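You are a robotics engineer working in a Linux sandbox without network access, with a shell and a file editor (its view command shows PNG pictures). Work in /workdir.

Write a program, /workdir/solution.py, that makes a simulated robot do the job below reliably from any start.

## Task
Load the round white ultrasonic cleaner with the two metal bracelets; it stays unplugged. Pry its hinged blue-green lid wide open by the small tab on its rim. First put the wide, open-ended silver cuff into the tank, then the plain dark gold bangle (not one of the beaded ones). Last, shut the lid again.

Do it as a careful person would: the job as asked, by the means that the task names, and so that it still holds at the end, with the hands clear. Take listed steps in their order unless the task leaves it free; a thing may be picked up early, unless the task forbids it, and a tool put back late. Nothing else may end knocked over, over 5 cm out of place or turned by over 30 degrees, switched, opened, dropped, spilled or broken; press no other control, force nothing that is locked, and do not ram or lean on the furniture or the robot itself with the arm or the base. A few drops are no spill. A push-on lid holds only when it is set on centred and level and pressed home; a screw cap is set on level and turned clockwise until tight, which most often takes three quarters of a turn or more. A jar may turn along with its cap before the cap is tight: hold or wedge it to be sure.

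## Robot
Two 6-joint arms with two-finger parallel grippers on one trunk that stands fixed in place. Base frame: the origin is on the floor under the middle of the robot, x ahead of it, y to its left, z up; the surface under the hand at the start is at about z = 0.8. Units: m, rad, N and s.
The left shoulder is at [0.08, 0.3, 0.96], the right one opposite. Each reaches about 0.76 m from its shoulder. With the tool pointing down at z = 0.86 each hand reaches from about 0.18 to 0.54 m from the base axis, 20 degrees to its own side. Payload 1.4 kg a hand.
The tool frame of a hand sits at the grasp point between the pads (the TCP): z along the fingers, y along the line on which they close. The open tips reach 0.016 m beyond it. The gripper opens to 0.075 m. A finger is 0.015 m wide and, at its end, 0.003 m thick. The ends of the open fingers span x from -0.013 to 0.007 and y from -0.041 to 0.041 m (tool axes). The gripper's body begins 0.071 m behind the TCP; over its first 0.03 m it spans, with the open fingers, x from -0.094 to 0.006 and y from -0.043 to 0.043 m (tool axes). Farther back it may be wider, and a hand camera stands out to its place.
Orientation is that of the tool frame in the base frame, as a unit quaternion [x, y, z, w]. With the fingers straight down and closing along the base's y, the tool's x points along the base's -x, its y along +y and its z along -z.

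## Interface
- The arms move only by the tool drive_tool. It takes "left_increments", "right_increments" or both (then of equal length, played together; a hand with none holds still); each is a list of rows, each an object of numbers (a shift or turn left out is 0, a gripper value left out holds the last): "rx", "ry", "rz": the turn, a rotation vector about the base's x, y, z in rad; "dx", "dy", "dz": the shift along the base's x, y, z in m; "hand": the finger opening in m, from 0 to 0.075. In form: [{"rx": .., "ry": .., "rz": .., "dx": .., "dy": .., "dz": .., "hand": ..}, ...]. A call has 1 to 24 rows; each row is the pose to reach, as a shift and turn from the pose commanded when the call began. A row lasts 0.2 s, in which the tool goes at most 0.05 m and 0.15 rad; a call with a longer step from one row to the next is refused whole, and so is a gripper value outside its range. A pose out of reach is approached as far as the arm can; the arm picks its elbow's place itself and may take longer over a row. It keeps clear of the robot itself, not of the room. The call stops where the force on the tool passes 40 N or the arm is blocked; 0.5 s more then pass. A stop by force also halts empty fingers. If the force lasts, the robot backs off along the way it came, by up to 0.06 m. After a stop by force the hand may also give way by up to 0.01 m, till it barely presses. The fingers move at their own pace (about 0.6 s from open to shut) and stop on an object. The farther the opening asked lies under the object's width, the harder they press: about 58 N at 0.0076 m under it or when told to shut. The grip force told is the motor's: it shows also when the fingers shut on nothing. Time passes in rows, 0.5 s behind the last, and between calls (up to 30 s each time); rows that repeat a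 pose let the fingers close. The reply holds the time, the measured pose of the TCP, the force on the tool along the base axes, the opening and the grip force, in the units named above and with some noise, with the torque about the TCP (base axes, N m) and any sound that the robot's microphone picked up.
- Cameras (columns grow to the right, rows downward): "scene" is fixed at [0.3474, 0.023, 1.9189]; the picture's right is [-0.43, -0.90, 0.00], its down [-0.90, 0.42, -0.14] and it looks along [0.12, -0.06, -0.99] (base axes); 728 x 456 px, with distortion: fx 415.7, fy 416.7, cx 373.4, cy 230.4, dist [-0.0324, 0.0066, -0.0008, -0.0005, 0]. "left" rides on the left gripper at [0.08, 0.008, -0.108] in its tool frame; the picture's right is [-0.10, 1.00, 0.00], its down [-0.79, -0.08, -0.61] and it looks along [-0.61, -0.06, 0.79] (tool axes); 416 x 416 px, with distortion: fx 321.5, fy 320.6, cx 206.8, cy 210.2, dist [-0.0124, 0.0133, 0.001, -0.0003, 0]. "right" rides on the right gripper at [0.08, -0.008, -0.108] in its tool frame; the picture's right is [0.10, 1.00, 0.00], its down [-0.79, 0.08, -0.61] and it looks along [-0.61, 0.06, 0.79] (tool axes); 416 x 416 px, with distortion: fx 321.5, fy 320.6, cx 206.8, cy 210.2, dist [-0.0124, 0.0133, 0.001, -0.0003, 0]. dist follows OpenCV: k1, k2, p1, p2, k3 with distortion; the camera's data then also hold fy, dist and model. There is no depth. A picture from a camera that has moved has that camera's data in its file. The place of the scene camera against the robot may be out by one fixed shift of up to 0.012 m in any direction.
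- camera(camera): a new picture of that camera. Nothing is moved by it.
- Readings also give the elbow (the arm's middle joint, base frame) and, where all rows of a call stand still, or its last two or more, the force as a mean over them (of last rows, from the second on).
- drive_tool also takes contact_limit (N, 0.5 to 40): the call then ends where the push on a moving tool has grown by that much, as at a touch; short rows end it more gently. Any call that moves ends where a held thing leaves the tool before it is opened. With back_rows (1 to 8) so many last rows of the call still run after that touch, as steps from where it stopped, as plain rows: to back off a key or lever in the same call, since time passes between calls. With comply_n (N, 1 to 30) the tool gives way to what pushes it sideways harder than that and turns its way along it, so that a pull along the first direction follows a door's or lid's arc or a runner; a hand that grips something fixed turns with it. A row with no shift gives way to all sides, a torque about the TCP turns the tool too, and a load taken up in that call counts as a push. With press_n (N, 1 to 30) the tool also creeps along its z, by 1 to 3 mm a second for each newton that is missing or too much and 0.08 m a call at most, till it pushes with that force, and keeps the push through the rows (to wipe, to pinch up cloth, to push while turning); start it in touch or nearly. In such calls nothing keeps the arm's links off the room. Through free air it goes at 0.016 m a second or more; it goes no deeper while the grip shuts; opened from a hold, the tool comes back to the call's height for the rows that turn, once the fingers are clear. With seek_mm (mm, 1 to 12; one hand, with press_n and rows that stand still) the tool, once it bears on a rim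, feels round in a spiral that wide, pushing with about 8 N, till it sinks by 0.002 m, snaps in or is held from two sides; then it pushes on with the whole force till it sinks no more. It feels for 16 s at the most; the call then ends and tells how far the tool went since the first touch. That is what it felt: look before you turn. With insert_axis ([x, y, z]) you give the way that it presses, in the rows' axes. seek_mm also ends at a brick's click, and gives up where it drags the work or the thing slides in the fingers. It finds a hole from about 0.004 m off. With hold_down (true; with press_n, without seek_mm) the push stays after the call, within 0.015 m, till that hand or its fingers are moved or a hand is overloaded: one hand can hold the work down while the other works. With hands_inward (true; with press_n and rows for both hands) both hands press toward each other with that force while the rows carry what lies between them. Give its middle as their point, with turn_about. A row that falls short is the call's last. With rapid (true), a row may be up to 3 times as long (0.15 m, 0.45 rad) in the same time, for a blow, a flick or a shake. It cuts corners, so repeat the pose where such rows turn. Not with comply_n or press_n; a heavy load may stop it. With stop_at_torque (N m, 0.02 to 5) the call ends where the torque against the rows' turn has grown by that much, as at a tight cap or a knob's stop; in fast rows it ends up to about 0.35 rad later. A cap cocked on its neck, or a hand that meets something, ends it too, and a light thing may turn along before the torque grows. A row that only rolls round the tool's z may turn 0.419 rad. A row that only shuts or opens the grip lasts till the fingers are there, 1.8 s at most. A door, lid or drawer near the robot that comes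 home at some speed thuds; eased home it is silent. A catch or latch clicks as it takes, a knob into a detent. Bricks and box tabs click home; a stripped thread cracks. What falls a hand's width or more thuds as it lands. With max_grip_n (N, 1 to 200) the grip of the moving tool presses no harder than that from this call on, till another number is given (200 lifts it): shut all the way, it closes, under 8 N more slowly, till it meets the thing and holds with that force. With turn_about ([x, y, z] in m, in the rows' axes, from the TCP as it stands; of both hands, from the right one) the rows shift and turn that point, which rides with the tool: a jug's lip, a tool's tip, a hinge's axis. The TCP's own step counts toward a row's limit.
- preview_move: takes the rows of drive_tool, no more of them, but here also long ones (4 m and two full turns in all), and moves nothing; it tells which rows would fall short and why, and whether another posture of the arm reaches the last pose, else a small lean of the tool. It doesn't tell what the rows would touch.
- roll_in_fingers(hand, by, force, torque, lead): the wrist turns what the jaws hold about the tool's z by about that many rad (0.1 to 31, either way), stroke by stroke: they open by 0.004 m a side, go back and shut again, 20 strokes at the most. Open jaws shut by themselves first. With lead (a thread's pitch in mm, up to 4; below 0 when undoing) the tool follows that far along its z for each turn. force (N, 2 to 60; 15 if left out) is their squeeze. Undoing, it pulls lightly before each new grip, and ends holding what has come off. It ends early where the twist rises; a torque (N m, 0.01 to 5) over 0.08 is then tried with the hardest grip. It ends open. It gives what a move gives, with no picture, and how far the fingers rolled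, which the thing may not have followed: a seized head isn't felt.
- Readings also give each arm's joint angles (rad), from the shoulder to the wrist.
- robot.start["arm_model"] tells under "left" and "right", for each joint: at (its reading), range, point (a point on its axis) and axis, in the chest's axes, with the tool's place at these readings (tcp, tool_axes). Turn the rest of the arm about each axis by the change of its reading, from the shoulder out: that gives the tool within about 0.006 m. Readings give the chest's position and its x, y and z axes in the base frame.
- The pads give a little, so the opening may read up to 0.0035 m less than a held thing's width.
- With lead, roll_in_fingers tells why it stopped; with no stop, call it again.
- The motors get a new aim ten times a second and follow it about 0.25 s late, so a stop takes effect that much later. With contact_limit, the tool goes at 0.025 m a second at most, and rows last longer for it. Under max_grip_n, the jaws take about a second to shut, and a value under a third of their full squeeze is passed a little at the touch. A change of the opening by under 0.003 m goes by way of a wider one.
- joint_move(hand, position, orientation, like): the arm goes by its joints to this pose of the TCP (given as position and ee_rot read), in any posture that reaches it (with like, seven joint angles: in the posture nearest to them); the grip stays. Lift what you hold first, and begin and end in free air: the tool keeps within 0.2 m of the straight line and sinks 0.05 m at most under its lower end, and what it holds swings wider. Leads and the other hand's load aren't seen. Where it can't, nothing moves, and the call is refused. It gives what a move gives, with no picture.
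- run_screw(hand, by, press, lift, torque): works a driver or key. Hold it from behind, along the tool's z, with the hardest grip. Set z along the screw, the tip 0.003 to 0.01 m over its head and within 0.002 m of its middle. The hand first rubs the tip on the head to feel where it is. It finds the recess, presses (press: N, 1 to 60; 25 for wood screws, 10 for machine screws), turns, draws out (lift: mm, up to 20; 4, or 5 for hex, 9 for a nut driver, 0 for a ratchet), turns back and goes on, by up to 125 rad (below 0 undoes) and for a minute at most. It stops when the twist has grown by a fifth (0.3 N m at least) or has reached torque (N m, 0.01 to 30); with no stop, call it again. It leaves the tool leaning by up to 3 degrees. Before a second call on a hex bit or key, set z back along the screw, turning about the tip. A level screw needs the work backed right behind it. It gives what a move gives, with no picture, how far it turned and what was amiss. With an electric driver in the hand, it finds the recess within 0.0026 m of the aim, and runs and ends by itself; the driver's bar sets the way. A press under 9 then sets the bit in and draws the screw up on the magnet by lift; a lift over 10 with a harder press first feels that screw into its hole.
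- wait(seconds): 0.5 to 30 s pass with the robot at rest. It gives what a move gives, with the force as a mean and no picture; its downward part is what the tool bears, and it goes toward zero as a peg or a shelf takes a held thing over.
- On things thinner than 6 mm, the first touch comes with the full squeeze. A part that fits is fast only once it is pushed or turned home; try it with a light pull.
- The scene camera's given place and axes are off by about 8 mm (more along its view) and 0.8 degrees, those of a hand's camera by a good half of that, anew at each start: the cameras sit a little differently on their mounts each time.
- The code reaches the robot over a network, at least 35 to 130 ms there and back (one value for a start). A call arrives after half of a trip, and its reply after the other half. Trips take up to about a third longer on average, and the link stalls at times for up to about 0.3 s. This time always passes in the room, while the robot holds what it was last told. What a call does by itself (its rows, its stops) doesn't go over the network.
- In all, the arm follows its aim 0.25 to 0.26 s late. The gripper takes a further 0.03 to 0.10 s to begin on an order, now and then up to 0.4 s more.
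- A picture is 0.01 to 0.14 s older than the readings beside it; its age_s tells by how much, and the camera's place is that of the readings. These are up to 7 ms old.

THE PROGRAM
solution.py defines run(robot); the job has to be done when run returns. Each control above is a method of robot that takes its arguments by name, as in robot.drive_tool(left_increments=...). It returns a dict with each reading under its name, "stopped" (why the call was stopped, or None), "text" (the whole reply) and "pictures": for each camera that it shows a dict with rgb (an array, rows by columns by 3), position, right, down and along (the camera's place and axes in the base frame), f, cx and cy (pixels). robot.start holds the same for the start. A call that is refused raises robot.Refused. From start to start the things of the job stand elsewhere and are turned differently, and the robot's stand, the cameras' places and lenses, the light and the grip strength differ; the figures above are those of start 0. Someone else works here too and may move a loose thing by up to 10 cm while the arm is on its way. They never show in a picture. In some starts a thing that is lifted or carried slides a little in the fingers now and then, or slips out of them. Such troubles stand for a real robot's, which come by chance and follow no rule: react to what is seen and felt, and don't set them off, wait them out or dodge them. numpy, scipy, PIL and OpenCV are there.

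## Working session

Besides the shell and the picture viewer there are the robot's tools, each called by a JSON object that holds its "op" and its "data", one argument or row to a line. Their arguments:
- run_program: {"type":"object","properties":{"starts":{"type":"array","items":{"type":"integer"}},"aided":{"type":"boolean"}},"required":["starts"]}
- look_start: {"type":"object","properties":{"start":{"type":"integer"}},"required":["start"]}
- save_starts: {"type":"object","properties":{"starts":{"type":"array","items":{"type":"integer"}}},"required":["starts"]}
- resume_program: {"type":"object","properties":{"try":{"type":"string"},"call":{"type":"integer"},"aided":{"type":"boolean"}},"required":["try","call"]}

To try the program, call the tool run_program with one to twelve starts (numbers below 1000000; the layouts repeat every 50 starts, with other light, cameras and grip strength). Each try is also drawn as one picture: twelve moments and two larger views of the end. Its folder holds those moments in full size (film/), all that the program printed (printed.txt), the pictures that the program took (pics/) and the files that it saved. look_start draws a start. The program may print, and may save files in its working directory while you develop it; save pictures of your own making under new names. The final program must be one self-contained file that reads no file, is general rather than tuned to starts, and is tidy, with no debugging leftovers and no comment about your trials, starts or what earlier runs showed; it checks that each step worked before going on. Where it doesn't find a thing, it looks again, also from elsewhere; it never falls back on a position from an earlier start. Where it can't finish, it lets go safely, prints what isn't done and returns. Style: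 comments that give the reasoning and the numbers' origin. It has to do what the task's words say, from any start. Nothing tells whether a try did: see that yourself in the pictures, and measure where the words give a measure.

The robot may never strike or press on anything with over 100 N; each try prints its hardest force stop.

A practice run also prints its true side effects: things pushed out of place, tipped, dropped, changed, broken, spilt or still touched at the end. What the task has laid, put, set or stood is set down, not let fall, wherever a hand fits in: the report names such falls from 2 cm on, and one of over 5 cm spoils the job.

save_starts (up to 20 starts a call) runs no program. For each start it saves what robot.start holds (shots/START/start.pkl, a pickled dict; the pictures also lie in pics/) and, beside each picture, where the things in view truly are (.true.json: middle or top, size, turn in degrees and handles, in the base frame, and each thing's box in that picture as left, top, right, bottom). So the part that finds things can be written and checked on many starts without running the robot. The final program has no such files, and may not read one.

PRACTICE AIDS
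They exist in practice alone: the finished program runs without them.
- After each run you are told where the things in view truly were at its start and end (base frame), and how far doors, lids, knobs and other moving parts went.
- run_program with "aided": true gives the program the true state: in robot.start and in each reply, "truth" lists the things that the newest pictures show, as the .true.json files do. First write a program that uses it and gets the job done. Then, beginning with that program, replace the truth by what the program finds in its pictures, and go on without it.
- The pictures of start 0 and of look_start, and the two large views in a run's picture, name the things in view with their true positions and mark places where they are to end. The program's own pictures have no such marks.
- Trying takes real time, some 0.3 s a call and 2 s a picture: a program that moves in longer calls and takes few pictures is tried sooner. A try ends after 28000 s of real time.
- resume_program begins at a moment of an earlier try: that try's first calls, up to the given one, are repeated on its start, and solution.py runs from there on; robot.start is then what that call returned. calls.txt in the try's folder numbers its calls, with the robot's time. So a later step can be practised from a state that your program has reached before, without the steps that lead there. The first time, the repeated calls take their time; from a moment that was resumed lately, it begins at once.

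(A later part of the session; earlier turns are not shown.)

```bash
cd /workdir/dev; cat p2_arm.py; cat p9_dev.py
```

```text
# ------------------------------------------------------------------------------------ arms
# A hand's pose is six numbers: the place of its fingertips, the bearing toward which the
# fingers lean, their tilt (0 is straight down, 90 level) and their roll.
TILT, ROLL = 4, 5


def hand_pose(tip, heading, tilt, roll=0.0):
    return np.r_[tip, heading, tilt, roll]


def attitude(pose):
    heading, tilt, roll = pose[3:]
    return yawed(heading) @ turn([0, np.pi - np.radians(tilt), 0]) @ yawed(roll)


def backed(pose, back=0.0, up=0.0):
    return pose + np.r_[up * UP - back * level(pose[3]), 0, 0, 0]


def hand_hulls(opening):
    """Convex pieces of the fingers and their rail in the tool frame, as measured in side views."""
    end = [(5, 0, 16), (5, 2, 16), (-5, 0, 16), (-13, 0, 1), (5, 7, -10), (5, 0, -10)]
    root = [(-13, 0, 1), (5, 7, -10), (5, 30, -62), (5, 0, -62), (-70, 0, -40), (-90, 0, -62)]
    rail = [(6, y, z) for y in (-70, 70) for z in (-58, -90)]
    return [(np.array(piece) / 1000 + [0, opening / 2, 0]) * [1, side, 1]
            for piece in (end, root) for side in (-1, 1)] + [np.array(rail) / 1000]


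def hand_points(pose, opening):
    """Points all over the hand in this pose, its camera included."""
    camera = np.array([(x, y, z) for x in (0.006, 0.1) for y in (-0.03, 0.03) for z in (-0.1, -0.14)])
    points = np.vstack([np.linspace(a, b, 9) for hull in hand_hulls(opening) + [camera]
                        for a, b in combinations(hull, 2)])
    return (points - TIP) @ attitude(pose).T + pose[:3]


class Arm:
    """One arm, moved by true poses: its joints' offsets are learnt from what its camera sees."""

    JOINTS = [0, 1, 3, 4, 5, 6]  # the third of the seven readings is a dummy
    LAG = np.array([0.002, 0.010, 0.008, 0.005, 0.003, 0.004])  # rad by which friction holds each back

    def __init__(self, robot, side):
        self.robot, self.side, self.sign = robot, side, 1 if side == "left" else -1
        model = robot.start["arm_model"][side]
        chest = np.array(robot.start["chest position"])
        self.home = np.array(model["at"])[self.JOINTS]
        self.limits = np.array(model["range"])[self.JOINTS] + [0.02, -0.02]
        self.points = np.array(model["point"])[self.JOINTS] + chest
        self.axes = np.array([unit(model["axis"][j]) for j in self.JOINTS])
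        self.home_rot = Rotation.from_matrix(np.array(model["tool_axes"]).T).as_matrix()
        self.home_tip = np.array(model["tcp"]) + chest + self.home_rot @ TIP
        self.home_slope = np.cross(self.axes, self.home_tip - self.home_rot @ TIP - self.points)
        # Keep the elbow bent by 0.2 rad: a straight arm has no hold along its length.
        upper, fore = (unit(v) for v in np.diff(self.points[1:4], axis=0))
        self.limits[2, 0] = self.home[2] - np.arccos(upper @ fore) + 0.2
        # Beside the shoulder, where the arm hides nothing of the bench from the fixed camera.
        self.parking = hand_pose([0.20, 0.50 * self.sign, 0.97], 55 * self.sign, 0)
        self.still = True
        self.forget_offsets()
        self.read(robot.start)
        self.adopt_reading()
        self.calibrate_camera(robot.start["pictures"][side])

    def read(self, reply):
        self.reading = np.array(reply[self.side + "_joint angles"])[self.JOINTS]
        self.opening = reply[self.side + "_grip_width"]
        self.locate_hand()
        if reply.get("stopped"):
            self.adopt_reading()
            raise Trouble(reply["stopped"])

    def locate_hand(self):
        self.tip, self.rot, _ = self.corrected(self.reading, self.offsets)
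        self.tcp = self.tip - self.rot @ TIP

    def adopt_reading(self):
        """At the start and after a stop, the commanded pose is the measured one."""
        along = self.rot[:, 2]
        heading = bearing(along) if along[2] > -0.99 else wrapped(bearing(self.rot[:, 1]) - 90)
        tilt = bearing([-along[2], along @ level(heading)])
        rest = attitude(hand_pose(self.tip, heading, tilt)).T @ self.rot
        self.aim = hand_pose(self.tip, heading, tilt, bearing(rest[:, 0]))
        self.angles, self.lead = self.reading, np.zeros(6)
        tip, rot, _ = self.forward(self.angles)
        self.command = rot, tip - rot @ TIP

    # ---- reach
    def outward(self, point):
        """The bearing of a point from the shoulder."""
        return bearing(point - self.points[0])

    def forward(self, angles):
        """Place and turn of the fingertips by the arm's model, and how each joint changes them."""
        rot, pos, points, axes = np.eye(3), np.zeros(3), [], []
        for point, axis, change in zip(self.points, self.axes, angles - self.home):
            points.append(rot @ point + pos)
            axes.append(rot @ axis)
            joint = turn(axis * change)
            rot, pos = rot @ joint, pos + rot @ (point - joint @ point)
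        tip = rot @ self.home_tip + pos
        return tip, rot @ self.home_rot, np.c_[np.cross(axes, tip - points), axes]

    def corrected(self, angles, offsets):
        """The same with joints that are off by so much. In the start's posture that only turns the hand."""
        tip, rot, slope = self.forward(angles + offsets)
        return tip - offsets @ self.home_slope, rot, slope

    def solve(self, pose):
        """Joint angles for a pose, and whether they reach it."""
        angles, goal = self.home, attitude(pose)
        weights = np.repeat([1, 0.2], 3)  # a turn counts by the hand's length
        for _ in range(25):
            tip, rot, slope = self.corrected(angles, self.offsets)
            miss, slope = weights * np.r_[pose[:3] - tip, turn_vector(goal @ rot.T)], weights * slope
            if np.linalg.norm(miss) < 1e-4:
                return angles, True
            step = np.linalg.solve(slope @ slope.T + 1e-4 * np.eye(6), slope @ miss)
            angles = np.clip(angles + step / max(1, 2 * abs(step).max()), *self.limits.T)
        return angles, False

    def leaned(self, pose, spare=0.0):
        """The pose, tilted as much more as it takes to reach `spare` beyond it; None if too far."""
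        beyond = np.r_[spare * level(self.outward(pose[:3])), 0, 0, 0]
        for more in range(30):
            tilted = pose + more * np.eye(6)[TILT]
            if self.solve(tilted + beyond)[1]:
                return tilted
        return None

    def within_reach(self, pose):
        for short in (0, 0.005, 0.01, 0.02):
            nearer = self.leaned(pose - np.r_[short * level(self.outward(pose[:3])), 0, 0, 0])
            if nearer is not None:
                return nearer
        raise Trouble(f"the {self.side} hand cannot reach {pose[:3].round(2)}")

    # ---- moves
    def commands_through(self, poses, pace):
        """Turn and place of the TCP for each row. Each joint is led by as much as it will lag."""
        steps = []
        for a, b in zip([self.aim] + poses, poses):
            n = 1 + int(max(np.linalg.norm((b - a)[:3]) / pace, abs(b - a)[3:].max() / 6))
            steps += map(self.within_reach, np.linspace(a, b, n + 1)[1:])
        commands = [self.command]
        for self.aim in steps:
            angles = self.solve(self.aim)[0]
            change, self.angles = angles - self.angles, angles
            self.lead = np.clip(self.lead + 5 * change, -self.LAG, self.LAG)
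            tip, rot, _ = self.forward(angles + self.lead)
            rot0, tcp0 = commands[-1]
            swing, shift = turn_vector(rot @ rot0.T), tip - rot @ TIP - tcp0
            # Keep to a row's limits, and slow down where a stretched elbow would have to whip round.
            n = 1 + int(max(np.linalg.norm(shift) / 0.048, np.linalg.norm(swing) / 0.14,
                            abs(change).max() / (6 * pace)))
            commands += [(turn(swing * i / n) @ rot0, tcp0 + shift * i / n) for i in range(1, n + 1)]
        return commands[1:]

    def follow(self, poses, pace=0.035, opening=None):
        """Go through these poses by at most `pace` a row."""
        commands = self.commands_through(poses, pace)
        hand = {} if opening is None else {"hand": opening}
        for first in range(0, len(commands), 24):
            part, (rot0, tcp0) = commands[first:first + 24], self.command
            changes = [np.r_[tcp - tcp0, turn_vector(rot @ rot0.T)].tolist() for rot, tcp in part]
            rows = [dict(zip(("dx", "dy", "dz", "rx", "ry", "rz"), change), **hand) for change in changes]
            reply = self.robot.drive_tool(**{self.side + "_increments": rows})
            self.command, self.still = part[-1], False
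            self.read(reply)

    def rest(self):
        """The soft arm swings on after a move, most when stretched: wait till it is still."""
        for _ in range(3):
            if self.still:
                break
            before = self.tip
            self.read(self.robot.wait(seconds=0.5))
            self.still = np.linalg.norm(self.tip - before) < 0.003

    def settle(self, pose, tries=3, landing=False):
        """Go to a pose, then aim past it by what the joints' friction has left over.

        In a landing, too low is as good as right: it only means a light touch.
        """
        self.follow([pose], 0.012)
        for _ in range(tries):
            self.rest()
            miss = pose[:3] - self.tip
            if landing:
                miss[2] = min(miss[2], 0)
            if np.linalg.norm(miss) < 0.003:
                break
            # The cap keeps the push at a few newtons where the tips already bear on something.
            past = np.clip(self.aim[:3] + 0.8 * miss - pose[:3], -0.012, 0.012)
            self.follow([np.r_[pose[:3] + past, self.aim[3:]]], 0.004)

    def travel(self, pose, opening=None):
        """Go to a pose by way of a height at which hand and load clear the cleaner's body."""
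        lifted = [backed(p, up=max(0, BENCH + 0.16 - p[2])) for p in (self.aim, pose)]
        self.follow(lifted + [pose], opening=opening)

    def grip(self, opening):
        self.follow([self.aim], opening=opening)

    def holding(self):
        """Shut on a bracelet's wall the fingers read 1.4 to 4.6 mm, on nothing 0."""
        return 0.0005 < self.opening < 0.012

    def park(self):
        if not np.allclose(self.aim[:3], self.parking[:3]):
            self.travel(self.parking)

    # ---- the hand's camera
    def calibrate_camera(self, picture):
        """The camera sits some millimetres off its stated place: the fingers in it tell how far."""
        view = View(picture)
        fingers = view.fit(fingers_outline(self.opening), self.rot, self.tcp, 0.004, 0.3)
        shift = self.tcp - fingers.pos if fingers.score > 0.7 else 0
        self.camera_place = self.rot.T @ (view.eye + shift - self.tcp)
        self.camera_axes = view.axes @ self.rot

    def look(self):
        self.rest()
        picture = self.robot.camera(camera=self.side)["pictures"][self.side]
        view = View(picture, self.tcp + self.rot @ self.camera_place, self.camera_axes @ self.rot.T)
        for hull in hand_hulls(self.opening):
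            view.hide(hull @ self.rot.T + self.tcp)
        return view

    def forget_offsets(self):
        """By the camera, the wrist's pitch and roll are off by some degrees, the other joints hardly."""
        self.offsets, self.doubt = np.zeros(6), np.radians([0.4, 0.4, 0.4, 4, 0.4, 2.5])

    def search(self, view, outline, guess, spread):
        """Fit a standing thing; as long as the wrist's offset is unknown, try several."""
        fits = []
        for droop in (-5, 2, 9) if not self.offsets.any() else (0,):
            tip, rot, _ = self.corrected(self.reading, self.offsets + np.radians([0, 0, 0, droop, 0, 0]))
            seeming = self.rot @ rot.T
            fits.append(view.fit(outline, seeming @ guess.rot, self.tip + seeming @ (guess.pos - tip),
                                 [spread, spread, 0.01], 3))
        return best_of(fits)

    def learn(self, fit):
        """A standing thing that seems to lean or float shows the joints' offsets. Gives its true pose."""
        lean = np.cross(fit.rot[:, 2], UP)
        sag = BENCH - (self.tip + turn(lean) @ (fit.pos - self.tip))[2]
        weights = 1 / np.array([0.004, 0.02, 0.02])  # a fit is good to 4 mm and about a degree
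        slope = weights * (self.forward(self.reading)[2][:, 2:5] - self.home_slope[:, 2:] * [1, 0, 0])
        self.offsets = self.offsets + np.linalg.solve(slope @ slope.T + np.diag(self.doubt ** -2),
                                                      slope @ (weights * [sag, *lean[:2]]))
        self.doubt = np.minimum(self.doubt, 0.02)  # what the load's change with posture leaves
        rot, pos = self.rot.T @ fit.rot, self.rot.T @ (fit.pos - self.tip)
        self.locate_hand()
        # What lean remains is taken out about the fingertips, so that their way to the thing is right.
        hand = turn(np.cross(self.rot @ rot[:, 2], UP)) @ self.rot
        return Fit(fit.score, yawed(bearing(hand @ rot[:, 0])), self.tip + hand @ pos)


# ---- development logging (not part of the final program)
import pickle, time
_run = run
_LOG = []
def _wrap(cls, name, fmt):
    f = getattr(cls, name)
    def g(self, *a, **k):
        r = f(self, *a, **k); fmt(self, r, *a, **k); return r
    setattr(cls, name, g)
_TXT = []
def _say(*a): _TXT.append(' '.join(map(str, a)))
_N = [0]
def _draw(v, f, outline, rot, pos, *a, **k):
    im = cv2.resize(v.rgb, None, fx=2, fy=2, interpolation=cv2.INTER_CUBIC)
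    for u in v.project(v.placed(outline, f.rot, f.pos)[0]):
        cv2.circle(im, tuple((np.clip(u * 2 + .5, -99, 9999) * 4).astype(int).tolist()), 7, (255, 0, 0), -1, cv2.LINE_AA, 2)
    _N[0] += 1; nm = outline.__qualname__.split('_')[0]
    cv2.putText(im, f'{f.score:.2f}', (10, 800), 0, 2, (255, 255, 0), 4)
    cv2.imwrite(f'fit{_N[0]:02d}_{nm}.jpg', im[..., ::-1])
    _say('   FIT', _N[0], nm, round(f.score, 2), ((f.pos - pos) * 1000).round(1), np.degrees(turn_vector(f.rot @ rot.T)).round(1))
_wrap(View, 'fit', _draw)
_T = {}
def _truth():
    l, c = _T.get('cleaner lid'), _T.get('ultrasonic cleaner')
    return f" | lid {l['now']} " + ' '.join(_new(n[0], f"{_T[n]['centre']}{_T[n].get('yaw')}/{_T[n].get('tilt')}") for n in ('ultrasonic cleaner', 'silver cuff', 'gold bangle') if n in _T) if l and c else ''
_O = {}
def _new(k, v):
    o = _O.get(k); _O[k] = v; return '' if o == v else k + v
_wrap(Arm, 'follow', lambda s, r, *a, **k: _say(s.side[0], 'aim', s.aim[:3].round(3), s.aim[3:].round(0), 'err', ((s.tip - s.aim[:3]) * 1000).round(0), 'w', s.opening, _truth()))
_wrap(Job, 'tank_change', lambda s, r, *a: r and (_say('   tank', r), print('t%.3f' % r, end=' ')))
_wrap(Job, 'survey', lambda s, r, *a: (_say('   survey', s.lid, s.cleaner.score, s.cleaner.pos), print('L%d' % s.lid, end=' ')))
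_wrap(Arm, 'learn', lambda s, r, f: _say('   learn', s.side[0], np.degrees(s.offsets).round(1), r.pos.round(4), round(bearing(r.rot[:, 0]), 1), round(r.score, 2)))
_wrap(Arm, 'rest', lambda s, r: _say('   rest', ((s.tip - s.aim[:3]) * 1000).round(0)))
class _Robot:
    def __init__(s, r): s._r = r; s.start = r.start; s.Refused = r.Refused; s.n = 0
    def __getattr__(s, name):
        def call(**k):
            r = getattr(s._r, name)(**k); s.n += 1; _LOG.append((name, k, r))
            for t in r.get('truth', []): _T[t['name']] = t
            x = [l for l in r['text'].split('\n') if not l.startswith(('left', 'right', 'chest', 'time', 'truth', 'taken', 'stops so'))]
            if x: _say('   !!', s.n, x); print('!!', s.n, str(x)[:150])
            if name == 'camera': _say('   cam', s.n, k['camera'], _truth())
            return r
        return call
def run(robot):
    np.set_printoptions(suppress=True, linewidth=200)
    _LOG.append(('start', {}, robot.start))
    for t in robot.start.get('truth', []): _T[t['name']] = t
    try: _run(_Robot(robot))
    finally:
        pickle.dump(_LOG, open('log.pkl', 'wb')); open('trace.txt', 'w').write('\n'.join(_TXT) + '\n')
```

```bash
cd /workdir/dev; cat p3_job.py
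```

```text
# --------------------------------------------------------------------------------- finding
def lid_angle(view, cleaner, angles):
    return max(angles, key=lambda angle: view.score(lid_outline(angle), cleaner.rot, cleaner.pos))


def covered(view, cleaner):
    """Whether the front of the tank's mouth has the lid's green (0.45) or the steel's (under 0)."""
    front = moved(circle(0.05, RIM_Z, 20, gap=2.4), cleaner.rot, cleaner.pos)[:, :3]
    return np.median(view.tone(front)[:, 1]) > 0.2


def find_cleaner(view, sway, known=None):
    """The cleaner and its lid's angle, seen from above: rims give the place, console the turn."""
    def drawn_on(angle, rot, pos):
        return view.refine(cleaner_outline(angle), rot, pos, [0.01, 0.01, 0.003 * sway],
                           [sway, sway, 5], (5, 4, 3, 2, 2))

    found = []
    for place in view.scan(np.vstack([circle(BODY_R, RIM_Z, 30), circle(TANK_R, RIM_Z, 30)]), 0.005, 3):
        if known and not covered(view, known._replace(pos=place)):
            # The lid rests either shut or, held by its hinge's friction, more than half open.
            fit, angles = drawn_on(None, known.rot, place), range(45, 101)
        else:
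            fit, angles = drawn_on(0, best_yaw(view, cleaner_outline(0), np.eye(3), place, 6, 2), place), [0]
        fit = drawn_on(lid_angle(view, fit, angles), fit.rot, fit.pos)
        found.append((fit, lid_angle(view, fit, angles)))
    return max(found, key=lambda pair: pair[0].score, default=(Fit(0, None, None), None))


def tank_pattern(view, cleaner):
    """The fine detail seen through the tank's mouth, on a 2 mm grid; the bare tank has none."""
    x, y = np.meshgrid(*[np.arange(-0.056, 0.057, 0.002)] * 2)
    inside = (np.hypot(x, y) < TANK_R - 0.008).astype("f4")
    bright = view.tone(cleaner.pos + np.dstack([x, y, np.full_like(x, RIM_Z)]))[..., 0]
    fine, coarse = (cv2.GaussianBlur(bright * inside, (0, 0), s) / (cv2.GaussianBlur(inside, (0, 0), s) + 1e-6)
                    for s in (0.7, 3))
    return (fine - coarse)[inside > 0]


def other_than(kind):
    return BANGLE if kind is CUFF else CUFF


def find_bracelets(view, kind, cleaner):
    """Smooth-walled rings of this kind on the bench, seen from above; the likeliest first."""
    def match(model, place):
        ring, whole = bracelet_outline(model._replace(gap=0)), bracelet_outline(model)
        spread = [0.01, 0.01, 0.001]
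        fit = best_of(view.refine(ring, np.eye(3), place + nudge, spread, 0.3, (3, 2, 1.5))
                      for nudge in np.vstack([np.zeros(3), circle(0.003, 0, 4)[:, :3]]))
        if model.gap:
            rot = best_yaw(view, whole, fit.rot, fit.pos, 15)
            fit = view.refine(whole, rot, fit.pos, spread, [0.3, 0.3, 10], (2, 1.5))
        return fit

    found = []
    for place in view.scan(np.vstack([circle(0.0285, z, 24) for z in (0, 0.02)]), 0.003, 10):
        if np.linalg.norm((place - cleaner.pos)[:2]) > BODY_R + 0.015:
            fit, other = match(kind, place), match(other_than(kind), place)
            bright, *colour = view.tone(place + circle(0.044, 0, 48)[:, :3]).T
            bare = np.mean((bright > -0.55) & (np.abs(colour).max(0) < 0.15))  # bench, lit or shaded
            wall = view.tone(moved(circle(kind.radius, 0.75 * kind.height, 24, kind.gap), *fit[1:])[:, :3])
            warmth = np.median(wall[:, 2] - wall[:, 1])  # about 0.2 on either metal, 0 on cord or shadow
            # It counts less if the other bracelet suits it better, amid clutter, and if colourless.
            doubts = [2 * (other.score - fit.score), 0.4 * (0.5 - bare), 2 * (0.15 - warmth)]
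            found.append(fit._replace(score=fit.score - np.maximum(doubts, 0).sum()))
    return sorted(found, key=lambda fit: -fit.score)


# -------------------------------------------------------------------------------- planning
FORK = 0.05         # finger opening that cages the 40 x 7 mm tab loosely at any slant
STRADDLE = 0.04     # one finger near a bracelet's middle, the other outside its wall
RELEASE = 0.014     # frees a bracelet's wall and still fits into the tank
CARRY_TILT = 30     # keeps the fingers' broad backs 3 cm off the open lid
WIDE_OPEN = 97      # 3 short of the hinge's stop, against which the cleaner would be shoved


def fork_pose(arm, cleaner, angle, shutting, back=0.0, slack=0.0):
    """The open hand round the lid's tab, with the lower finger `slack` short of bearing it.

    The higher the lid, the more the hand comes from the side: from in front the arm could not
    get its upper finger behind the tab.
    """
    lid = cleaner.rot @ lid_frame(angle)[0]
    # The hand's error changes along the arc, so the finger's 12 mm of hold grow to 17 on the way up.
    hold = 0.012 if shutting else 0.012 + 0.005 * angle / WIDE_OPEN
    tab = cleaner.pos + cleaner.rot @ HINGE + lid @ [hold - TAB_END, 0, -0.005 - slack]
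    # The hinge holds the lid above about 55 degrees and lets it sink below that. So in shutting,
    # first the upper finger belongs at the tab, to pull, and then the lower one, to ease it home.
    pulling = np.clip((angle - 15) / 30, 0, 1) if shutting else 0
    pose = hand_pose(tab, bearing(cleaner.rot[:, 0]) - (22 + 0.26 * angle) * arm.sign, 76)
    for _ in range(2):  # once more, since the reach may change the tilt
        across = attitude(hand_pose(tab, *pose[3:ROLL])).T @ lid[:, 2] * arm.sign
        pose[ROLL] = wrapped(bearing(across) - 90)
        gape = attitude(pose)[:, 1] * arm.sign * FORK
        deeper = lid @ ([0.005, 0, 0] - (gape @ lid) * [1, 1, 0])
        pose[:3] = tab + gape / 2 + pulling * deeper - back * attitude(pose)[:, 2]
        leaned = arm.leaned(pose, 0.003)
        pose = pose if leaned is None else leaned
    return pose


def clearance(points, cleaner):
    """How near these points come to the cleaner, its console or its open lid."""
    p = (points - cleaner.pos) @ cleaner.rot
    body = np.maximum(np.hypot(p[:, 0], p[:, 1]) - BODY_R, p[:, 2] - RIM_Z)
    console = np.maximum(CONSOLE[0] - p, p - CONSOLE[1]).max(1)
    q = p - HINGE - [0.005, 0, HINGE[0]]
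    lid = np.maximum(np.hypot(q[:, 1], q[:, 2]) - BODY_R, abs(q[:, 0]) - 0.01)
    return min(body.min(), console.min(), lid.min())


def pinch_pose(arm, kind, ring, cleaner, gap_known=True):
    """Where to pinch a bracelet's wall: away from its gap, with room for the hand."""
    options = []
    for side in (-90, 90):
        for swing in range(-60, 61, 15):
            heading = arm.outward(ring.pos) + swing
            # The tilted pads meet the wall 4 mm behind their tips.
            tip = ring.pos + kind.radius * level(heading + side) + 0.004 * level(heading) + 0.3 * kind.height * UP
            pose = arm.leaned(hand_pose(tip, heading, CARRY_TILT), 0.005)
            if pose is None:
                continue
            hand = hand_points(pose, STRADDLE)
            room = min(clearance(hand + up * UP, cleaner) for up in (0, 0.05, 0.1, 0.15))
            from_gap = abs(wrapped(heading + side - bearing(ring.rot[:, 0]))) if kind.gap and gap_known else 180
            # Each shortfall counts in units of what is still harmless.
            faults = [(0.035 - room) / 0.015, (100 - from_gap) / 25, (pose[TILT] - CARRY_TILT) / 8, abs(swing) / 60]
            options.append(((np.maximum(faults, 0) ** 4).sum() - 0.01 * room, pose))
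    if not options:
        raise Trouble(f"the {kind.name} is out of reach")
    return min(options, key=lambda option: option[0])[1]


def bracelet_points(kind, fit, margin):
    rims = np.vstack([circle(kind.radius + margin, z, 24) for z in (0, kind.height)])
    return moved(rims, fit.rot, fit.pos)[:, :3]


def tank_pose(arm, kind, held, cleaner, height):
    """The bracelet at that height, and it and what is sunk of the fingers centred in the tank."""
    middle = cleaner.pos + height * UP
    pose = arm.leaned(hand_pose(middle + 0.015 * UP, arm.outward(middle), CARRY_TILT), 0.018)
    if pose is None:
        raise Trouble("the tank is out of reach")
    # The bracelet gets the wider berth: it could catch on the rim, where a finger would slide off.
    ring, berth = ((bracelet_points(kind, held, margin) - TIP) @ attitude(pose).T for margin in (0, 0.008))
    lowest = min(ring[:, 2].min(), 0)
    hand = hand_points(pose, RELEASE) - pose[:3]
    sunk = (np.linalg.norm(hand, axis=1) < 0.073) & (hand[:, 2] - lowest + height < RIM_Z + 0.005)
    centre = cv2.minEnclosingCircle(1000 * np.vstack([berth, hand[sunk]])[:, :2].astype("f4"))[0]
    pose[:3] = middle - np.r_[np.array(centre) / 1000, lowest]
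    return pose


# --------------------------------------------------------------------------------- the job
ROUGH, FINE = 0.024, 0.008  # doubt about a place seen by the fixed camera, and by the hand's
MATCH = 0.6                 # from close by, true outlines score 0.7 to 1.2


def sight_cleaner(arm, view, outline, guess, spread):
    fit = arm.search(view, outline, guess, spread)
    if fit.score < MATCH:
        raise Trouble("the cleaner is not where it was seen")
    return arm.learn(fit)


def sight_bracelet(arm, kind, guess, spread):
    view = arm.look()

    def with_gap(model, fit):
        whole = bracelet_outline(model)
        rot = best_yaw(view, whole, fit.rot, fit.pos, 5)
        return view.refine(whole, rot, fit.pos, 0.003, [2, 2, 10], (4, 3, 2, 2))

    other = other_than(kind)
    ring = with_gap(kind, arm.search(view, bracelet_outline(kind._replace(gap=0)), guess, spread))
    rival = with_gap(other, view.fit(bracelet_outline(other._replace(gap=0)), ring.rot, ring.pos, 0.005, 3))
    if ring.score < max(MATCH, rival.score):
        raise Trouble(f"the {kind.name} is not where it was seen")
    return arm.learn(ring)


def sight_held(arm, view, kind, held):
    """How the bracelet now sits in the hand (tool frame); it may have slid."""
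    if not arm.holding():
        raise Trouble(f"the {kind.name} is not in the hand")
    fit = view.fit(bracelet_outline(kind), arm.rot @ held.rot, arm.tcp + arm.rot @ held.pos, 0.005, 7)
    if fit.score < MATCH:
        return held
    return Fit(fit.score, arm.rot.T @ fit.rot, arm.rot.T @ (fit.pos - arm.tcp))


class Job:
    def __init__(self, robot):
        self.robot = robot
        self.arms = [Arm(robot, "left"), Arm(robot, "right")]
        self.scene = self.cleaner = self.lid = self.tank = None
        self.aside = 0          # a new attempt looks from a slightly different place
        self.seen_close = None  # the cleaner as a hand's camera found it
        self.chink = 0          # the lid's angle, seen from the side after shutting
        self.misses = []        # places where a bracelet was sought in vain
        self.gripped, self.released = set(), set()

    def nearest_arm(self, point):
        return min(self.arms, key=lambda arm: np.linalg.norm(point - arm.points[0]))

    def persist(self, action, done):
        """Repeat a step till a look from above shows it done."""
        for attempt in range(8):
            if done():
                return
            self.aside = 0.012 * (attempt % 3)
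            try:
                action()
            except Trouble as trouble:
                print(f"Looking again: {trouble}.")
                for arm in self.arms if attempt % 2 else ():
                    arm.forget_offsets()  # they may have come from a false fit
            self.survey()
        if not done():
            raise Trouble("eight attempts failed")

    # ---- looking from above
    def views(self):
        """The fixed camera's picture and, only if asked further, the hands'; each with its sway."""
        yield self.scene, 0.3
        for arm in self.arms:
            for ahead, tilt in ((0.36, -5), (0.40, 20)):  # the near and the far half of the bench
                arm.travel(hand_pose([ahead, 0.17 * arm.sign, BENCH + 0.26], 0, tilt), opening=0.075)
                view = arm.look()
                arm.park()
                yield view, 3

    def survey(self):
        for arm in self.arms:
            arm.park()
        self.scene = View(self.robot.camera(camera="scene")["pictures"]["scene"], zoom=2)
        for view, sway in self.views():
            fit, lid = find_cleaner(view, sway, self.cleaner)
            if fit.score > 0.52:  # the cleaner scores over 0.65, other round things under 0.4
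                break
        else:
            raise Trouble("the cleaner is nowhere to be seen")
        # Where a hand has been close to it, that tells the error of the far view.
        mouth = fit.pos + fit.rot[:, 2] * RIM_Z
        if self.seen_close and np.linalg.norm((self.seen_close.pos - mouth)[:2]) < 0.04:
            view.eye[:2] += (self.seen_close.pos - mouth)[:2]
            mouth = self.seen_close.pos
        self.cleaner = Fit(fit.score, yawed(bearing(fit.rot[:, 0])), np.r_[mouth[:2], BENCH])
        self.lid, self.tank = lid, tank_pattern(self.scene, self.cleaner)

    def locate(self, kind):
        """The bracelet's likeliest place; each close look that missed it there counts against it."""
        def merit(ring):
            return ring.score - 0.15 * sum(np.linalg.norm(ring.pos - place) < 0.02 for place in self.misses)

        for view, _ in self.views():
            rings = [ring for ring in find_bracelets(view, kind, self.cleaner) if merit(ring) > 0.42]
            if rings:
                return max(rings, key=merit)
        raise Trouble(f"the {kind.name} is nowhere to be seen")

    # ---- the lid
    def swing_lid(self, goal):
        arm, cleaner, start = self.nearest_arm(self.cleaner.pos), self.cleaner, self.lid

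        def fork(angle, back=0.0, slack=0.0):
            return fork_pose(arm, cleaner, angle, goal < start, back, slack)

        # At a raised lid the camera sees nothing of the body. At a shut one the lower finger goes
        # in well under the tab, so as not to butt it.
        outline, near, slack = (lid_outline(start), 0.085, 0.002) if start else (cleaner_outline(0), 0.05, 0.018)
        vantage = backed(fork(start, 0.12), self.aside, self.aside)
        vantage[:3] += 0.035 * attitude(vantage)[:, 0]  # aside, where the fingers hide less
        arm.travel(vantage, opening=FORK)
        cleaner = sight_cleaner(arm, arm.look(), outline, cleaner, ROUGH)
        try:
            arm.settle(fork(start, near, slack), tries=1)
            cleaner = sight_cleaner(arm, arm.look(), outline, cleaner, FINE)
            if not start:
                self.seen_close = cleaner
            arm.settle(fork(start, 0, slack), tries=1)
            arm.follow([fork(a) for a in np.linspace(start, max(goal, 10), 17)], 0.012)
            if not goal:
                arm.follow([fork(0), fork(0, 0, 0.018)], 0.0022)  # eased home
        finally:
            arm.follow([arm.aim - np.r_[0.08 * attitude(arm.aim)[:, 2], 0, 0, 0]], 0.015)
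        if not goal:
            view = arm.look()
            body = view.fit(cleaner_outline(None), cleaner.rot, cleaner.pos, 2 * FINE, 3)
            self.chink = lid_angle(view, body, range(30)) if body.score > MATCH else 0

    def open_lid(self):
        self.persist(lambda: self.swing_lid(WIDE_OPEN), lambda: self.lid > WIDE_OPEN - 10)

    def shut_lid(self):
        self.persist(lambda: self.swing_lid(0), lambda: self.lid == 0)
        if self.chink > 3:
            raise Trouble(f"the lid stays ajar by {self.chink} degrees")

    # ---- the bracelets
    def approach(self, kind):
        """Bring the open fingers over a bracelet; gives the arm, the bracelet and the pinch."""
        ring = self.locate(kind)
        arm = self.nearest_arm(ring.pos)
        self.misses.append(ring.pos)
        pinch = pinch_pose(arm, kind, ring, self.cleaner, gap_known=False)
        arm.travel(backed(pinch, 0.035, 0.065 + self.aside), opening=STRADDLE)
        ring = sight_bracelet(arm, kind, ring, ROUGH)
        self.misses.pop()
        pinch = pinch_pose(arm, kind, ring, self.cleaner)
        arm.settle(backed(pinch, 0.015, 0.04), tries=1)
        closer = sight_bracelet(arm, kind, ring, FINE)
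        pinch[:3] += closer.pos - ring.pos
        return arm, closer, pinch

    def carry_in(self, arm, kind, held):
        """Take the bracelet over the tank from wherever it is, aim there and set it down."""
        hover = backed(tank_pose(arm, kind, held, self.cleaner, RIM_Z + 0.04 + self.aside), 0.012)
        lifted = backed(arm.aim, up=hover[2] - arm.aim[2])
        before_lid = backed(lifted, max(0, (lifted - hover)[:3] @ self.cleaner.rot[:, 0]))
        arm.follow([lifted, before_lid, hover], 0.03)
        view = arm.look()
        held = sight_held(arm, view, kind, held)
        view.hide(bracelet_points(kind, held, 0.002) @ arm.rot.T + arm.tcp)
        cleaner = sight_cleaner(arm, view, mouth_outline(self.lid), self.cleaner, 2 * FINE)
        # Aim a little under the floor, or under the top of the cuff, so that it comes to bear.
        bed = FLOOR_Z - 0.003 if kind is CUFF else FLOOR_Z + CUFF.height - 0.008
        over, entered, down = (tank_pose(arm, kind, held, cleaner, height)
                               for height in (RIM_Z + 0.02, RIM_Z - 0.02, bed))
        arm.follow([over, entered], 0.012)
        arm.settle(down, tries=1, landing=True)
        if arm.tip[2] > down[2] + 0.018:
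            raise Trouble(f"the {kind.name} does not go down into the tank")
        if arm.holding():
            self.released.add(kind)
        arm.grip(RELEASE)
        arm.follow([backed(down, up=0.035), hover], 0.015)

    def transfer(self, kind):
        self.open_lid()  # does nothing unless the lid has sunk meanwhile
        arm, ring, pinch = self.approach(kind)
        arm.follow([backed(pinch, up=0.028)], 0.012)
        arm.settle(pinch, landing=True)
        arm.rest()
        held = Fit(0, arm.rot.T @ ring.rot, arm.rot.T @ (ring.pos - arm.tcp))
        try:
            arm.grip(0)
            arm.follow([backed(pinch, up=0.025)], 0.012)
            held = sight_held(arm, arm.look(), kind, held)
            self.gripped.add(kind)
            try:
                self.carry_in(arm, kind, held)
            except Trouble as trouble:
                if not arm.holding():
                    raise
                print(f"Aiming again: {trouble}.")
                self.carry_in(arm, kind, held)
        finally:
            if arm.holding():  # lay it back where it came from
                arm.travel(backed(pinch, up=0.025))
                arm.settle(pinch, landing=True)
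                arm.grip(RELEASE)

    def tank_change(self, before):
        return np.percentile(abs(self.tank - before), 97)

    def load(self, kind):
        before = self.tank

        def loaded():
            """Two of three signs must agree: let go in the tank, seen in it, gone from the bench."""
            if kind not in self.gripped:
                return False
            shows = self.tank_change(before) > 0.045  # grain makes under 0.04, a bracelet over 0.055
            if shows == (kind in self.released):
                return shows
            return all(ring.score < 0.55 for ring in find_bracelets(self.scene, kind, self.cleaner))

        self.misses = []
        self.persist(lambda: self.transfer(kind), loaded)

    def withdraw(self):
        for arm in self.arms:
            try:
                arm.park()
            except (Trouble, self.robot.Refused) as trouble:
                print(f"The {arm.side} hand stays where it is: {trouble}.")


def run(robot):
    job = Job(robot)
    steps = [("find the cleaner", job.survey),
             ("open the lid", job.open_lid),
             ("put the silver cuff in", lambda: job.load(CUFF)),
             ("put the gold bangle in", lambda: job.load(BANGLE)),
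             ("shut the lid", job.shut_lid)]
    for number, (_, step) in enumerate(steps):
        try:
            step()
        except (Trouble, robot.Refused) as trouble:
            print(f"Giving up: {trouble}. Not done: {', '.join(name for name, _ in steps[number:])}.")
            job.withdraw()
            return
    print("Both bracelets are in the tank and the lid is shut.")
```

```bash
cd /workdir; ls runs | tail -8; ls runs/022_start52 runs/022_start52/pics runs/022_start69/pics; cat runs/022_start52/printed.txt | cut -c1-600; cat dev/mont.py; cat dev/audit.py; cat dev/data2.py
```

```text
021_start22
021_start23
021_start56
021_start62
021_start73
021_start79
022_start52
022_start69
runs/022_start52:
calls.txt
film
film.png
fit01_fingers.jpg
fit02_fingers.jpg
fit03_cleaner.jpg
fit04_cleaner.jpg
fit05_cleaner.jpg
fit06_cleaner.jpg
fit07_bracelet.jpg
fit08_bracelet.jpg
fit09_bracelet.jpg
fit10_bracelet.jpg
log.pkl
pics
printed.txt
solution.py
trace.txt

runs/022_start52/pics:
000_left.json
000_left.png
000_right.json
000_right.png
000_scene.json
000_scene.png
004_scene.json
004_scene.png
008_left.json
008_left.png
010_scene.json
010_scene.png
013_left.json
013_left.png
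016_scene.json
016_scene.png
019_left.json
019_left.png
026_left.json
026_left.png
030_left.json
030_left.png
039_scene.json
039_scene.png
043_left.json
043_left.png
048_left.json
048_left.png
053_left.json
053_left.png
056_scene.json
056_scene.png
060_left.json
060_left.png
065_left.json
065_left.png
070_left.json
070_left.png
072_scene.json
072_scene.png
075_left.json
075_left.png
080_left.json
080_left.png
085_left.json
085_left.png
090_right.json
090_right.png
095_right.json
095_right.png
098_scene.json
098_scene.png
101_left.json
101_left.png
106_left.json
106_left.png
110_left.json
110_left.png
115_right.json
115_right.png
120_right.json
120_right.png
122_scene.json
122_scene.png
125_left.json
125_left.png
130_left.json
130_left.png
134_left.json
134_left.png
139_right.json
139_right.png
144_right.json
144_right.png
146_scene.json
146_scene.png
149_left.json
149_left.png
154_left.json
154_left.png
158_left.json
158_left.png
163_right.json
163_right.png
167_right.json
167_right.png
169_scene.json
169_scene.png
172_left.json
172_left.png
176_left.json
176_left.png
181_left.json
181_left.png
185_right.json
185_right.png
190_right.json
190_right.png
192_scene.json
192_scene.png
195_left.json
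195_left.png
199_left.json
199_left.png
204_left.json
204_left.png
208_right.json
208_right.png
212_right.json
212_right.png
215_scene.json
215_scene.png
218_left.json
218_left.png

runs/022_start69/pics:
000_left.json
000_left.png
000_right.json
000_right.png
000_scene.json
000_scene.png
004_scene.json
004_scene.png
008_left.json
008_left.png
014_right.json
014_right.png
018_right.json
018_right.png
027_scene.json
027_scene.png
030_left.json
030_left.png
037_right.json
037_right.png
041_scene.json
041_scene.png
044_left.json
044_left.png
051_right.json
051_right.png
055_scene.json
055_scene.png
058_left.json
058_left.png
065_right.json
065_right.png
069_scene.json
069_scene.png
072_left.json
072_left.png
079_right.json
079_right.png
083_scene.json
083_scene.png
086_left.json
086_left.png
092_right.json
092_right.png
096_scene.json
096_scene.png
099_left.json
099_left.png
105_right.json
105_right.png
109_scene.json
109_scene.png
112_left.json
112_left.png
118_right.json
118_right.png
122_scene.json
122_scene.png
125_left.json
125_left.png
L0 Looking again: the left hand cannot reach [0.45 0.24 0.97].
L0 Looking again: the left hand cannot reach [0.45 0.23 0.97].
L0 L94 Looking again: the silver cuff is not where it was seen.
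L92 Looking again: the silver cuff is not where it was seen.
L94 Looking again: the silver cuff is nowhere to be seen.
L95 Looking again: the silver cuff is nowhere to be seen.
L93 Looking again: the silver cuff is nowhere to be seen.
L92 Looking again: the silver cuff is nowhere to be seen.
L94 Looking again: the silver cuff is nowhere to be seen.
L93 Looking again: the silver cuff is nowhere to be seen.
L94 Giving up: eight attempts failed. Not done: put the silver cuff in, put the gold bangle in, shut the lid.
import sys,glob
from PIL import Image,ImageDraw
def mont(files,out='/tmp/m.png',cols=4,w=416):
    ims=[Image.open(f).convert('RGB') for f in files]
    ims=[i.resize((w,int(i.height*w/i.width)),Image.LANCZOS) for i in ims]
    h=max(i.height for i in ims)
    W=Image.new('RGB',(w*min(cols,len(ims)),h*((len(ims)+cols-1)//cols)))
    for k,(i,f) in enumerate(zip(ims,files)):
        ImageDraw.Draw(i).text((3,3),f.split('/')[-3][-8:]+' '+f.split('/')[-1],fill=(255,0,0))
        W.paste(i,(w*(k%cols),h*(k//cols)))
    W.save(out)
if __name__=='__main__': mont(sys.argv[3:],cols=int(sys.argv[1]),w=int(sys.argv[2]))
import pickle,glob,sys,re,numpy as np
np.set_printoptions(precision=0,suppress=True,linewidth=200)
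for f in sorted(sum((glob.glob(f'/workdir/runs/{a}/log.pkl') for a in sys.argv[1:]),[])):
    L=pickle.load(open(f,'rb'));T={};T0={};w={'left':1,'right':1};ev=[]
    for i,(n,k,r) in enumerate(L):
        P=dict(T)
        for t in r.get('truth',[]): T[t['name']]=t;T0.setdefault(t['name'],t)
        for h in w:
            if h+'_grip_width' in r:
                x=r[h+'_grip_width']
                if (x<.01)!=(w[h]<.01) and T:
                    b=min(('silver cuff','gold bangle'),key=lambda b:np.linalg.norm(np.array(P[b]['centre'])-r[h+'_position']))
                    d=(np.array(T[b]['centre'])-P[b]['centre'])*1000
                    ev.append(f"{b[0]}{'G' if x<.01 else 'R'}{np.hypot(*d[:2]):.0f}/{d[2]:.0f}/t{P[b]['tilt'] if x>.01 else T[b]['tilt']}")
                w[h]=x
    tr=open(f.replace('log.pkl','trace.txt')).read()
    sc={}
    for m in re.finditer(r'FIT \d+ (\w+) .*\n\s+learn .* (\S+)\n',tr): sc.setdefault(m[1],[]).append(float(m[2]))
    dz=min(float(m[1].split()[2]) for m in re.finditer(r'(?:err|rest) \[(.*?)\]',tr))
    offs={m[1]:m[2].split()[3::2] for m in re.finditer(r'learn (\w) \[(.*?)\]',tr)}
    s=''
    if T:
        c=np.array(T['cleaner lid']['pivot'])-[.085,0,.115]
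        s=' '.join(str(((np.array(T[b]['centre'])-c)*1000).round().astype(int)) for b in('silver cuff','gold bangle'))+' mv%.0f'%(1000*np.linalg.norm(np.array(T['cleaner lid']['pivot'])-T0['cleaner lid']['pivot']))
    print(f.split('start')[1][:-8],s,*ev,'dz',dz,*[f'{k[0]}{min(v)}' for k,v in sc.items()],*[k+','.join(v) for k,v in offs.items()])
import sys,pickle,json,time,glob,os
exec(''.join(open(f'/workdir/dev/{p}.py').read() for p in ('p1_see','p2_arm','p3_job')))
np.set_printoptions(precision=3,suppress=True,linewidth=200)
def shots(*pats,scene=False):
    """yield (run, call, arm, view, truth)"""
    for f in sorted(sum((glob.glob(f'/workdir/runs/{a}/log.pkl') for a in pats),[])):
        L=pickle.load(open(f,'rb'));T={}
        class R:
            start=L[0][2]
        arms={} if scene else {h:Arm(R,h) for h in ('left','right')}
        for i,(n,k,r) in enumerate(L):
            for t in r.get('truth',[]): T[t['name']]=t
            if 'left_position' in r:
                for a in arms.values(): a.read(r)
            if n=='camera' and scene and k['camera']=='scene': yield f[14:-8],i,None,View(r['pictures']['scene'],zoom=2),dict(T)
            if n=='camera' and not scene and k['camera']!='scene':
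                R.camera=staticmethod(lambda camera,r=r:r);a=arms[k['camera']];yield f[14:-8],i,a,a.look,dict(T)
def true_cleaner(T):
    c=T['ultrasonic cleaner'];rot=yawed(c['yaw']+90)
    return Fit(1,rot,np.array(T['cleaner lid']['pivot'])-rot@HINGE)
def overlay(v,o,f,txt=''):
    im=cv2.resize(v.rgb,None,fx=2,fy=2,interpolation=cv2.INTER_CUBIC)
    for u in v.project(v.placed(o,f.rot,f.pos)[0]): cv2.circle(im,tuple((np.clip(u*2+.5,-99,9999)*4).astype(int).tolist()),6,(255,0,0),-1,cv2.LINE_AA,2)
    cv2.putText(im,f'{f.score:.2f} {txt}',(10,800),0,1.3,(255,255,0),3);return im[...,::-1]
```

```bash
cd /workdir; cut -c1-220 runs/022_start52/trace.txt | head -60
```

```text
   FIT 1 fingers 1.36 [ 2.3  0.9 -4.5] [ 0. -0. -0.]
   FIT 2 fingers 1.34 [-5.5 -2.9  3.5] [-0. -0.  0.]
l aim [0.2  0.5  0.97] [55.  0.  0.] err [ 2. -0. -1.] w 0.075  | lid -0.0 u[0.493, 0.05, 0.855]-90.0/0 s[0.366, -0.157, 0.812]-147.0/0 g[0.364, 0.19, 0.806]-30.0/0
r aim [ 0.2  -0.5   0.97] [-55.   0.   0.] err [-2. -2. -2.] w 0.075  | lid -0.0   
   cam 3 scene  | lid -0.0   
l aim [0.36 0.17 1.06] [ 0. 15.  0.] err [-0.  1. -2.] w 0.075  | lid -0.0   
   rest [-0.  1. -2.]
   cam 6 left  | lid -0.0   
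l aim [0.2  0.5  0.97] [55.  0.  0.] err [ 1.  2. -3.] w 0.075  | lid -0.0   
   survey 0 0.7773639289636228 [0.51172434 0.05310635 0.8       ]
   cam 8 scene  | lid -0.0   
l aim [0.36 0.17 1.06] [ 0. 15.  0.] err [-3.  2.  2.] w 0.075  | lid -0.0   
   rest [-4.  2.  2.]
   cam 11 left  | lid -0.0   
l aim [0.2  0.5  0.97] [55.  0.  0.] err [ 2.  1. -1.] w 0.075  | lid -0.0   
   survey 0 0.7927399850116769 [0.5113555  0.05281087 0.8       ]
   cam 13 scene  | lid -0.0   
l aim [0.36 0.17 1.06] [ 0. 15.  0.] err [0. 1. 0.] w 0.075  | lid -0.0   
   rest [-0.  1.  0.]
   cam 16 left  | lid -0.0   
l aim [0.2  0.5  0.97] [55.  0.  0.] err [ 2. -1. -2.] w 0.075  | lid -0.0   
   survey 0 0.9968017297776532 [0.50860813 0.05420986 0.8       ]
l aim [0.315 0.144 0.987] [-24.  76.  90.] err [ 1.  1. -2.] w 0.05  | lid -0.0   
   rest [ 1.  1. -2.]
   cam 21 left  | lid -0.0   
   FIT 3 cleaner 0.92 [ -1.2 -17.7  35.9] [-2.9 -2.9  2.3]
   FIT 4 cleaner 0.92 [  9.9  12.6 -10.6] [ 2.4 -0.3  3. ]
   FIT 5 cleaner 0.44 [ 11.6  34.  -31.5] [-2.4 -0.9 -2.3]
   learn l [ 0.   0.1  0.   0.2 -0.   1.1] [0.5112 0.0591 0.7987] 1.2 0.92
l aim [0.386 0.072 0.927] [-21.  76.  90.] err [-0.  1. -1.] w 0.05  | lid -0.0   
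   rest [-0.  1. -1.]
   rest [-0.  1. -1.]
   cam 24 left  | lid -0.0   
   FIT 6 cleaner 0.84 [ 0.  -1.3  3. ] [-0.5 -1.1  0.8]
   learn l [ 0.   0.1  0.1  0.4 -0.   1.1] [0.5097 0.0593 0.7984] 2.0 0.84
l aim [0.43  0.054 0.915] [-20.  76.  90.] err [-1. -2.  1.] w 0.05  | lid -0.0   
   rest [-1. -2.  1.]
l aim [0.628 0.08  1.079] [-45.  76.   4.] err [-0. -1.  1.] w 0.05  | lid 94.2   
l aim [0.573 0.135 1.099] [-45.  76.   4.] err [ 0. -1.  1.] w 0.05  | lid 94.3   
l aim [0.2  0.5  0.97] [55.  0.  0.] err [-1. -1. -2.] w 0.05  | lid 94.3   
   cam 31 scene  | lid 94.3   
l aim [0.36 0.17 1.06] [ 0. 14.  0.] err [-2.  0.  1.] w 0.075  | lid 94.3   
   rest [-2.  1.  1.]
   cam 34 left  | lid 94.3   
l aim [0.2  0.5  0.97] [55.  0.  0.] err [-1.  0. -0.] w 0.075  | lid 94.3   
   survey 94 1.033756450660076 [0.50967471 0.05934033 0.8       ]
l aim [0.36 0.17 1.06] [ 0. 14.  0.] err [ 4. -0.  0.] w 0.075  | lid 94.3   
   rest [ 4. -0. -0.]
   cam 38 left  | lid 94.3   
l aim [0.2  0.5  0.97] [55.  0.  0.] err [-0. -1. -2.] w 0.075  | lid 94.3   
l aim [0.348 0.234 0.872] [-18.  30.   0.] err [-2.  1. -1.] w 0.04  | lid 94.3   
   rest [-2.  1. -1.]
   cam 42 left  | lid 94.3   
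   FIT 7 bracelet 0.79 [-20.1   2.4  -1.2] [-0.1  0.9  0. ]
   FIT 8 bracelet 1.13 [11.7 -5.9  0.3] [ 2.5  1.7 -0.1]
l aim [0.2  0.5  0.97] [55.  0.  0.] err [ 0. -1. -2.] w 0.04  | lid 94.3   
   cam 44 scene  | lid 94.3   
l aim [0.36 0.17 1.06] [ 0. 14.  0.] err [-0. -1. -0.] w 0.075  | lid 94.3   
   rest [-0. -1. -0.]
   cam 47 left  | lid 94.3   
```

```bash
cd /workdir; python3 dev/mont.py 4 330 runs/022_start52/pics/{080_left,085_left,090_right,095_right}.png runs/022_start69/pics/{030_left,037_right,014_right,018_right}.png; sed -n 1,200p runs/022_start52/trace.txt | grep -E "aim \[ ?0.(36|4 ) " | sort | uniq | cut -c1-70 | head; grep -E "survey|FIT" runs/022_start69/trace.txt | head -20
```

```text
l aim [0.36 0.17 1.06] [ 0. 14.  0.] err [ 4. -0.  0.] w 0.075  | lid 
l aim [0.36 0.17 1.06] [ 0. 14.  0.] err [-0. -1. -0.] w 0.075  | lid 
l aim [0.36 0.17 1.06] [ 0. 14.  0.] err [-1. -1.  1.] w 0.075  | lid 
l aim [0.36 0.17 1.06] [ 0. 14.  0.] err [-2.  0.  1.] w 0.075  | lid 
l aim [0.36 0.17 1.06] [ 0. 15.  0.] err [ 0. -2. -1.] w 0.075  | lid 
l aim [0.36 0.17 1.06] [ 0. 15.  0.] err [ 1.  1. -0.] w 0.075  | lid 
l aim [0.36 0.17 1.06] [ 0. 15.  0.] err [ 1. -2.  1.] w 0.075  | lid 
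l aim [0.36 0.17 1.06] [ 0. 15.  0.] err [-0.  1. -2.] w 0.075  | lid 
l aim [0.36 0.17 1.06] [ 0. 15.  0.] err [-0. -0.  1.] w 0.075  | lid 
l aim [0.36 0.17 1.06] [ 0. 15.  0.] err [-1.  0. -2.] w 0.075  | lid 
   FIT 1 fingers 1.35 [ 2.3  4.7 -8.5] [-0. -0.  0.]
   FIT 2 fingers 1.31 [-1.1  0.1  0.1] [-0.2 -0.   0.1]
   survey 0 0.9922315476966757 [ 0.60909984 -0.05116361  0.8       ]
   FIT 3 cleaner 0.49 [20.1 40.  15.4] [-5.7  5.9  1. ]
   FIT 4 cleaner 0.85 [ 2.6 -0.  -0.6] [ 1.3 -0.7 -1. ]
   FIT 5 cleaner 0.59 [ 12.3 -18.9 -45. ] [-1.   1.2 -1. ]
   FIT 6 cleaner 0.87 [2.1 3.4 0.4] [-0.3  0.   0.1]
   survey 54 1.1284818174352347 [ 0.61002334 -0.04875474  0.8       ]
   FIT 7 lid 0.34 [-24.8  17.2   3. ] [ 0.1 -0.6 -0.8]
   survey 54 1.1149707396359538 [ 0.61002334 -0.04875474  0.8       ]
   FIT 8 lid 0.52 [ 31.8 -20.3  -0.2] [ 1.8  2.1 -1.4]
   FIT 9 lid 0.37 [-25.8  24.7   5.7] [ 0.4 -0.2 -1.6]
   FIT 10 lid 0.31 [ 62.3 -39.4 -14.4] [2.  3.9 1. ]
   survey 56 1.1125038726625909 [ 0.61002334 -0.04875474  0.8       ]
   FIT 11 lid 0.5 [ 24.3 -36.4 -14.9] [ 2.8  1.  -0.7]
   FIT 12 lid 0.41 [ -4.9  41.6 -13.2] [-0.3 -1.2 -1.2]
   FIT 13 lid 0.25 [-15.4  -6.4 -29.5] [ 0.2 -2.6 -0.1]
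   survey 54 1.1237985162992157 [ 0.61002334 -0.04875474  0.8       ]
   FIT 14 lid 0.49 [ 31.6 -24.   -7.1] [ 2.   1.9 -0.6]
   FIT 15 lid 0.43 [-17.9  31.3  -2.5] [ 0.3 -0.2 -1.5]
```

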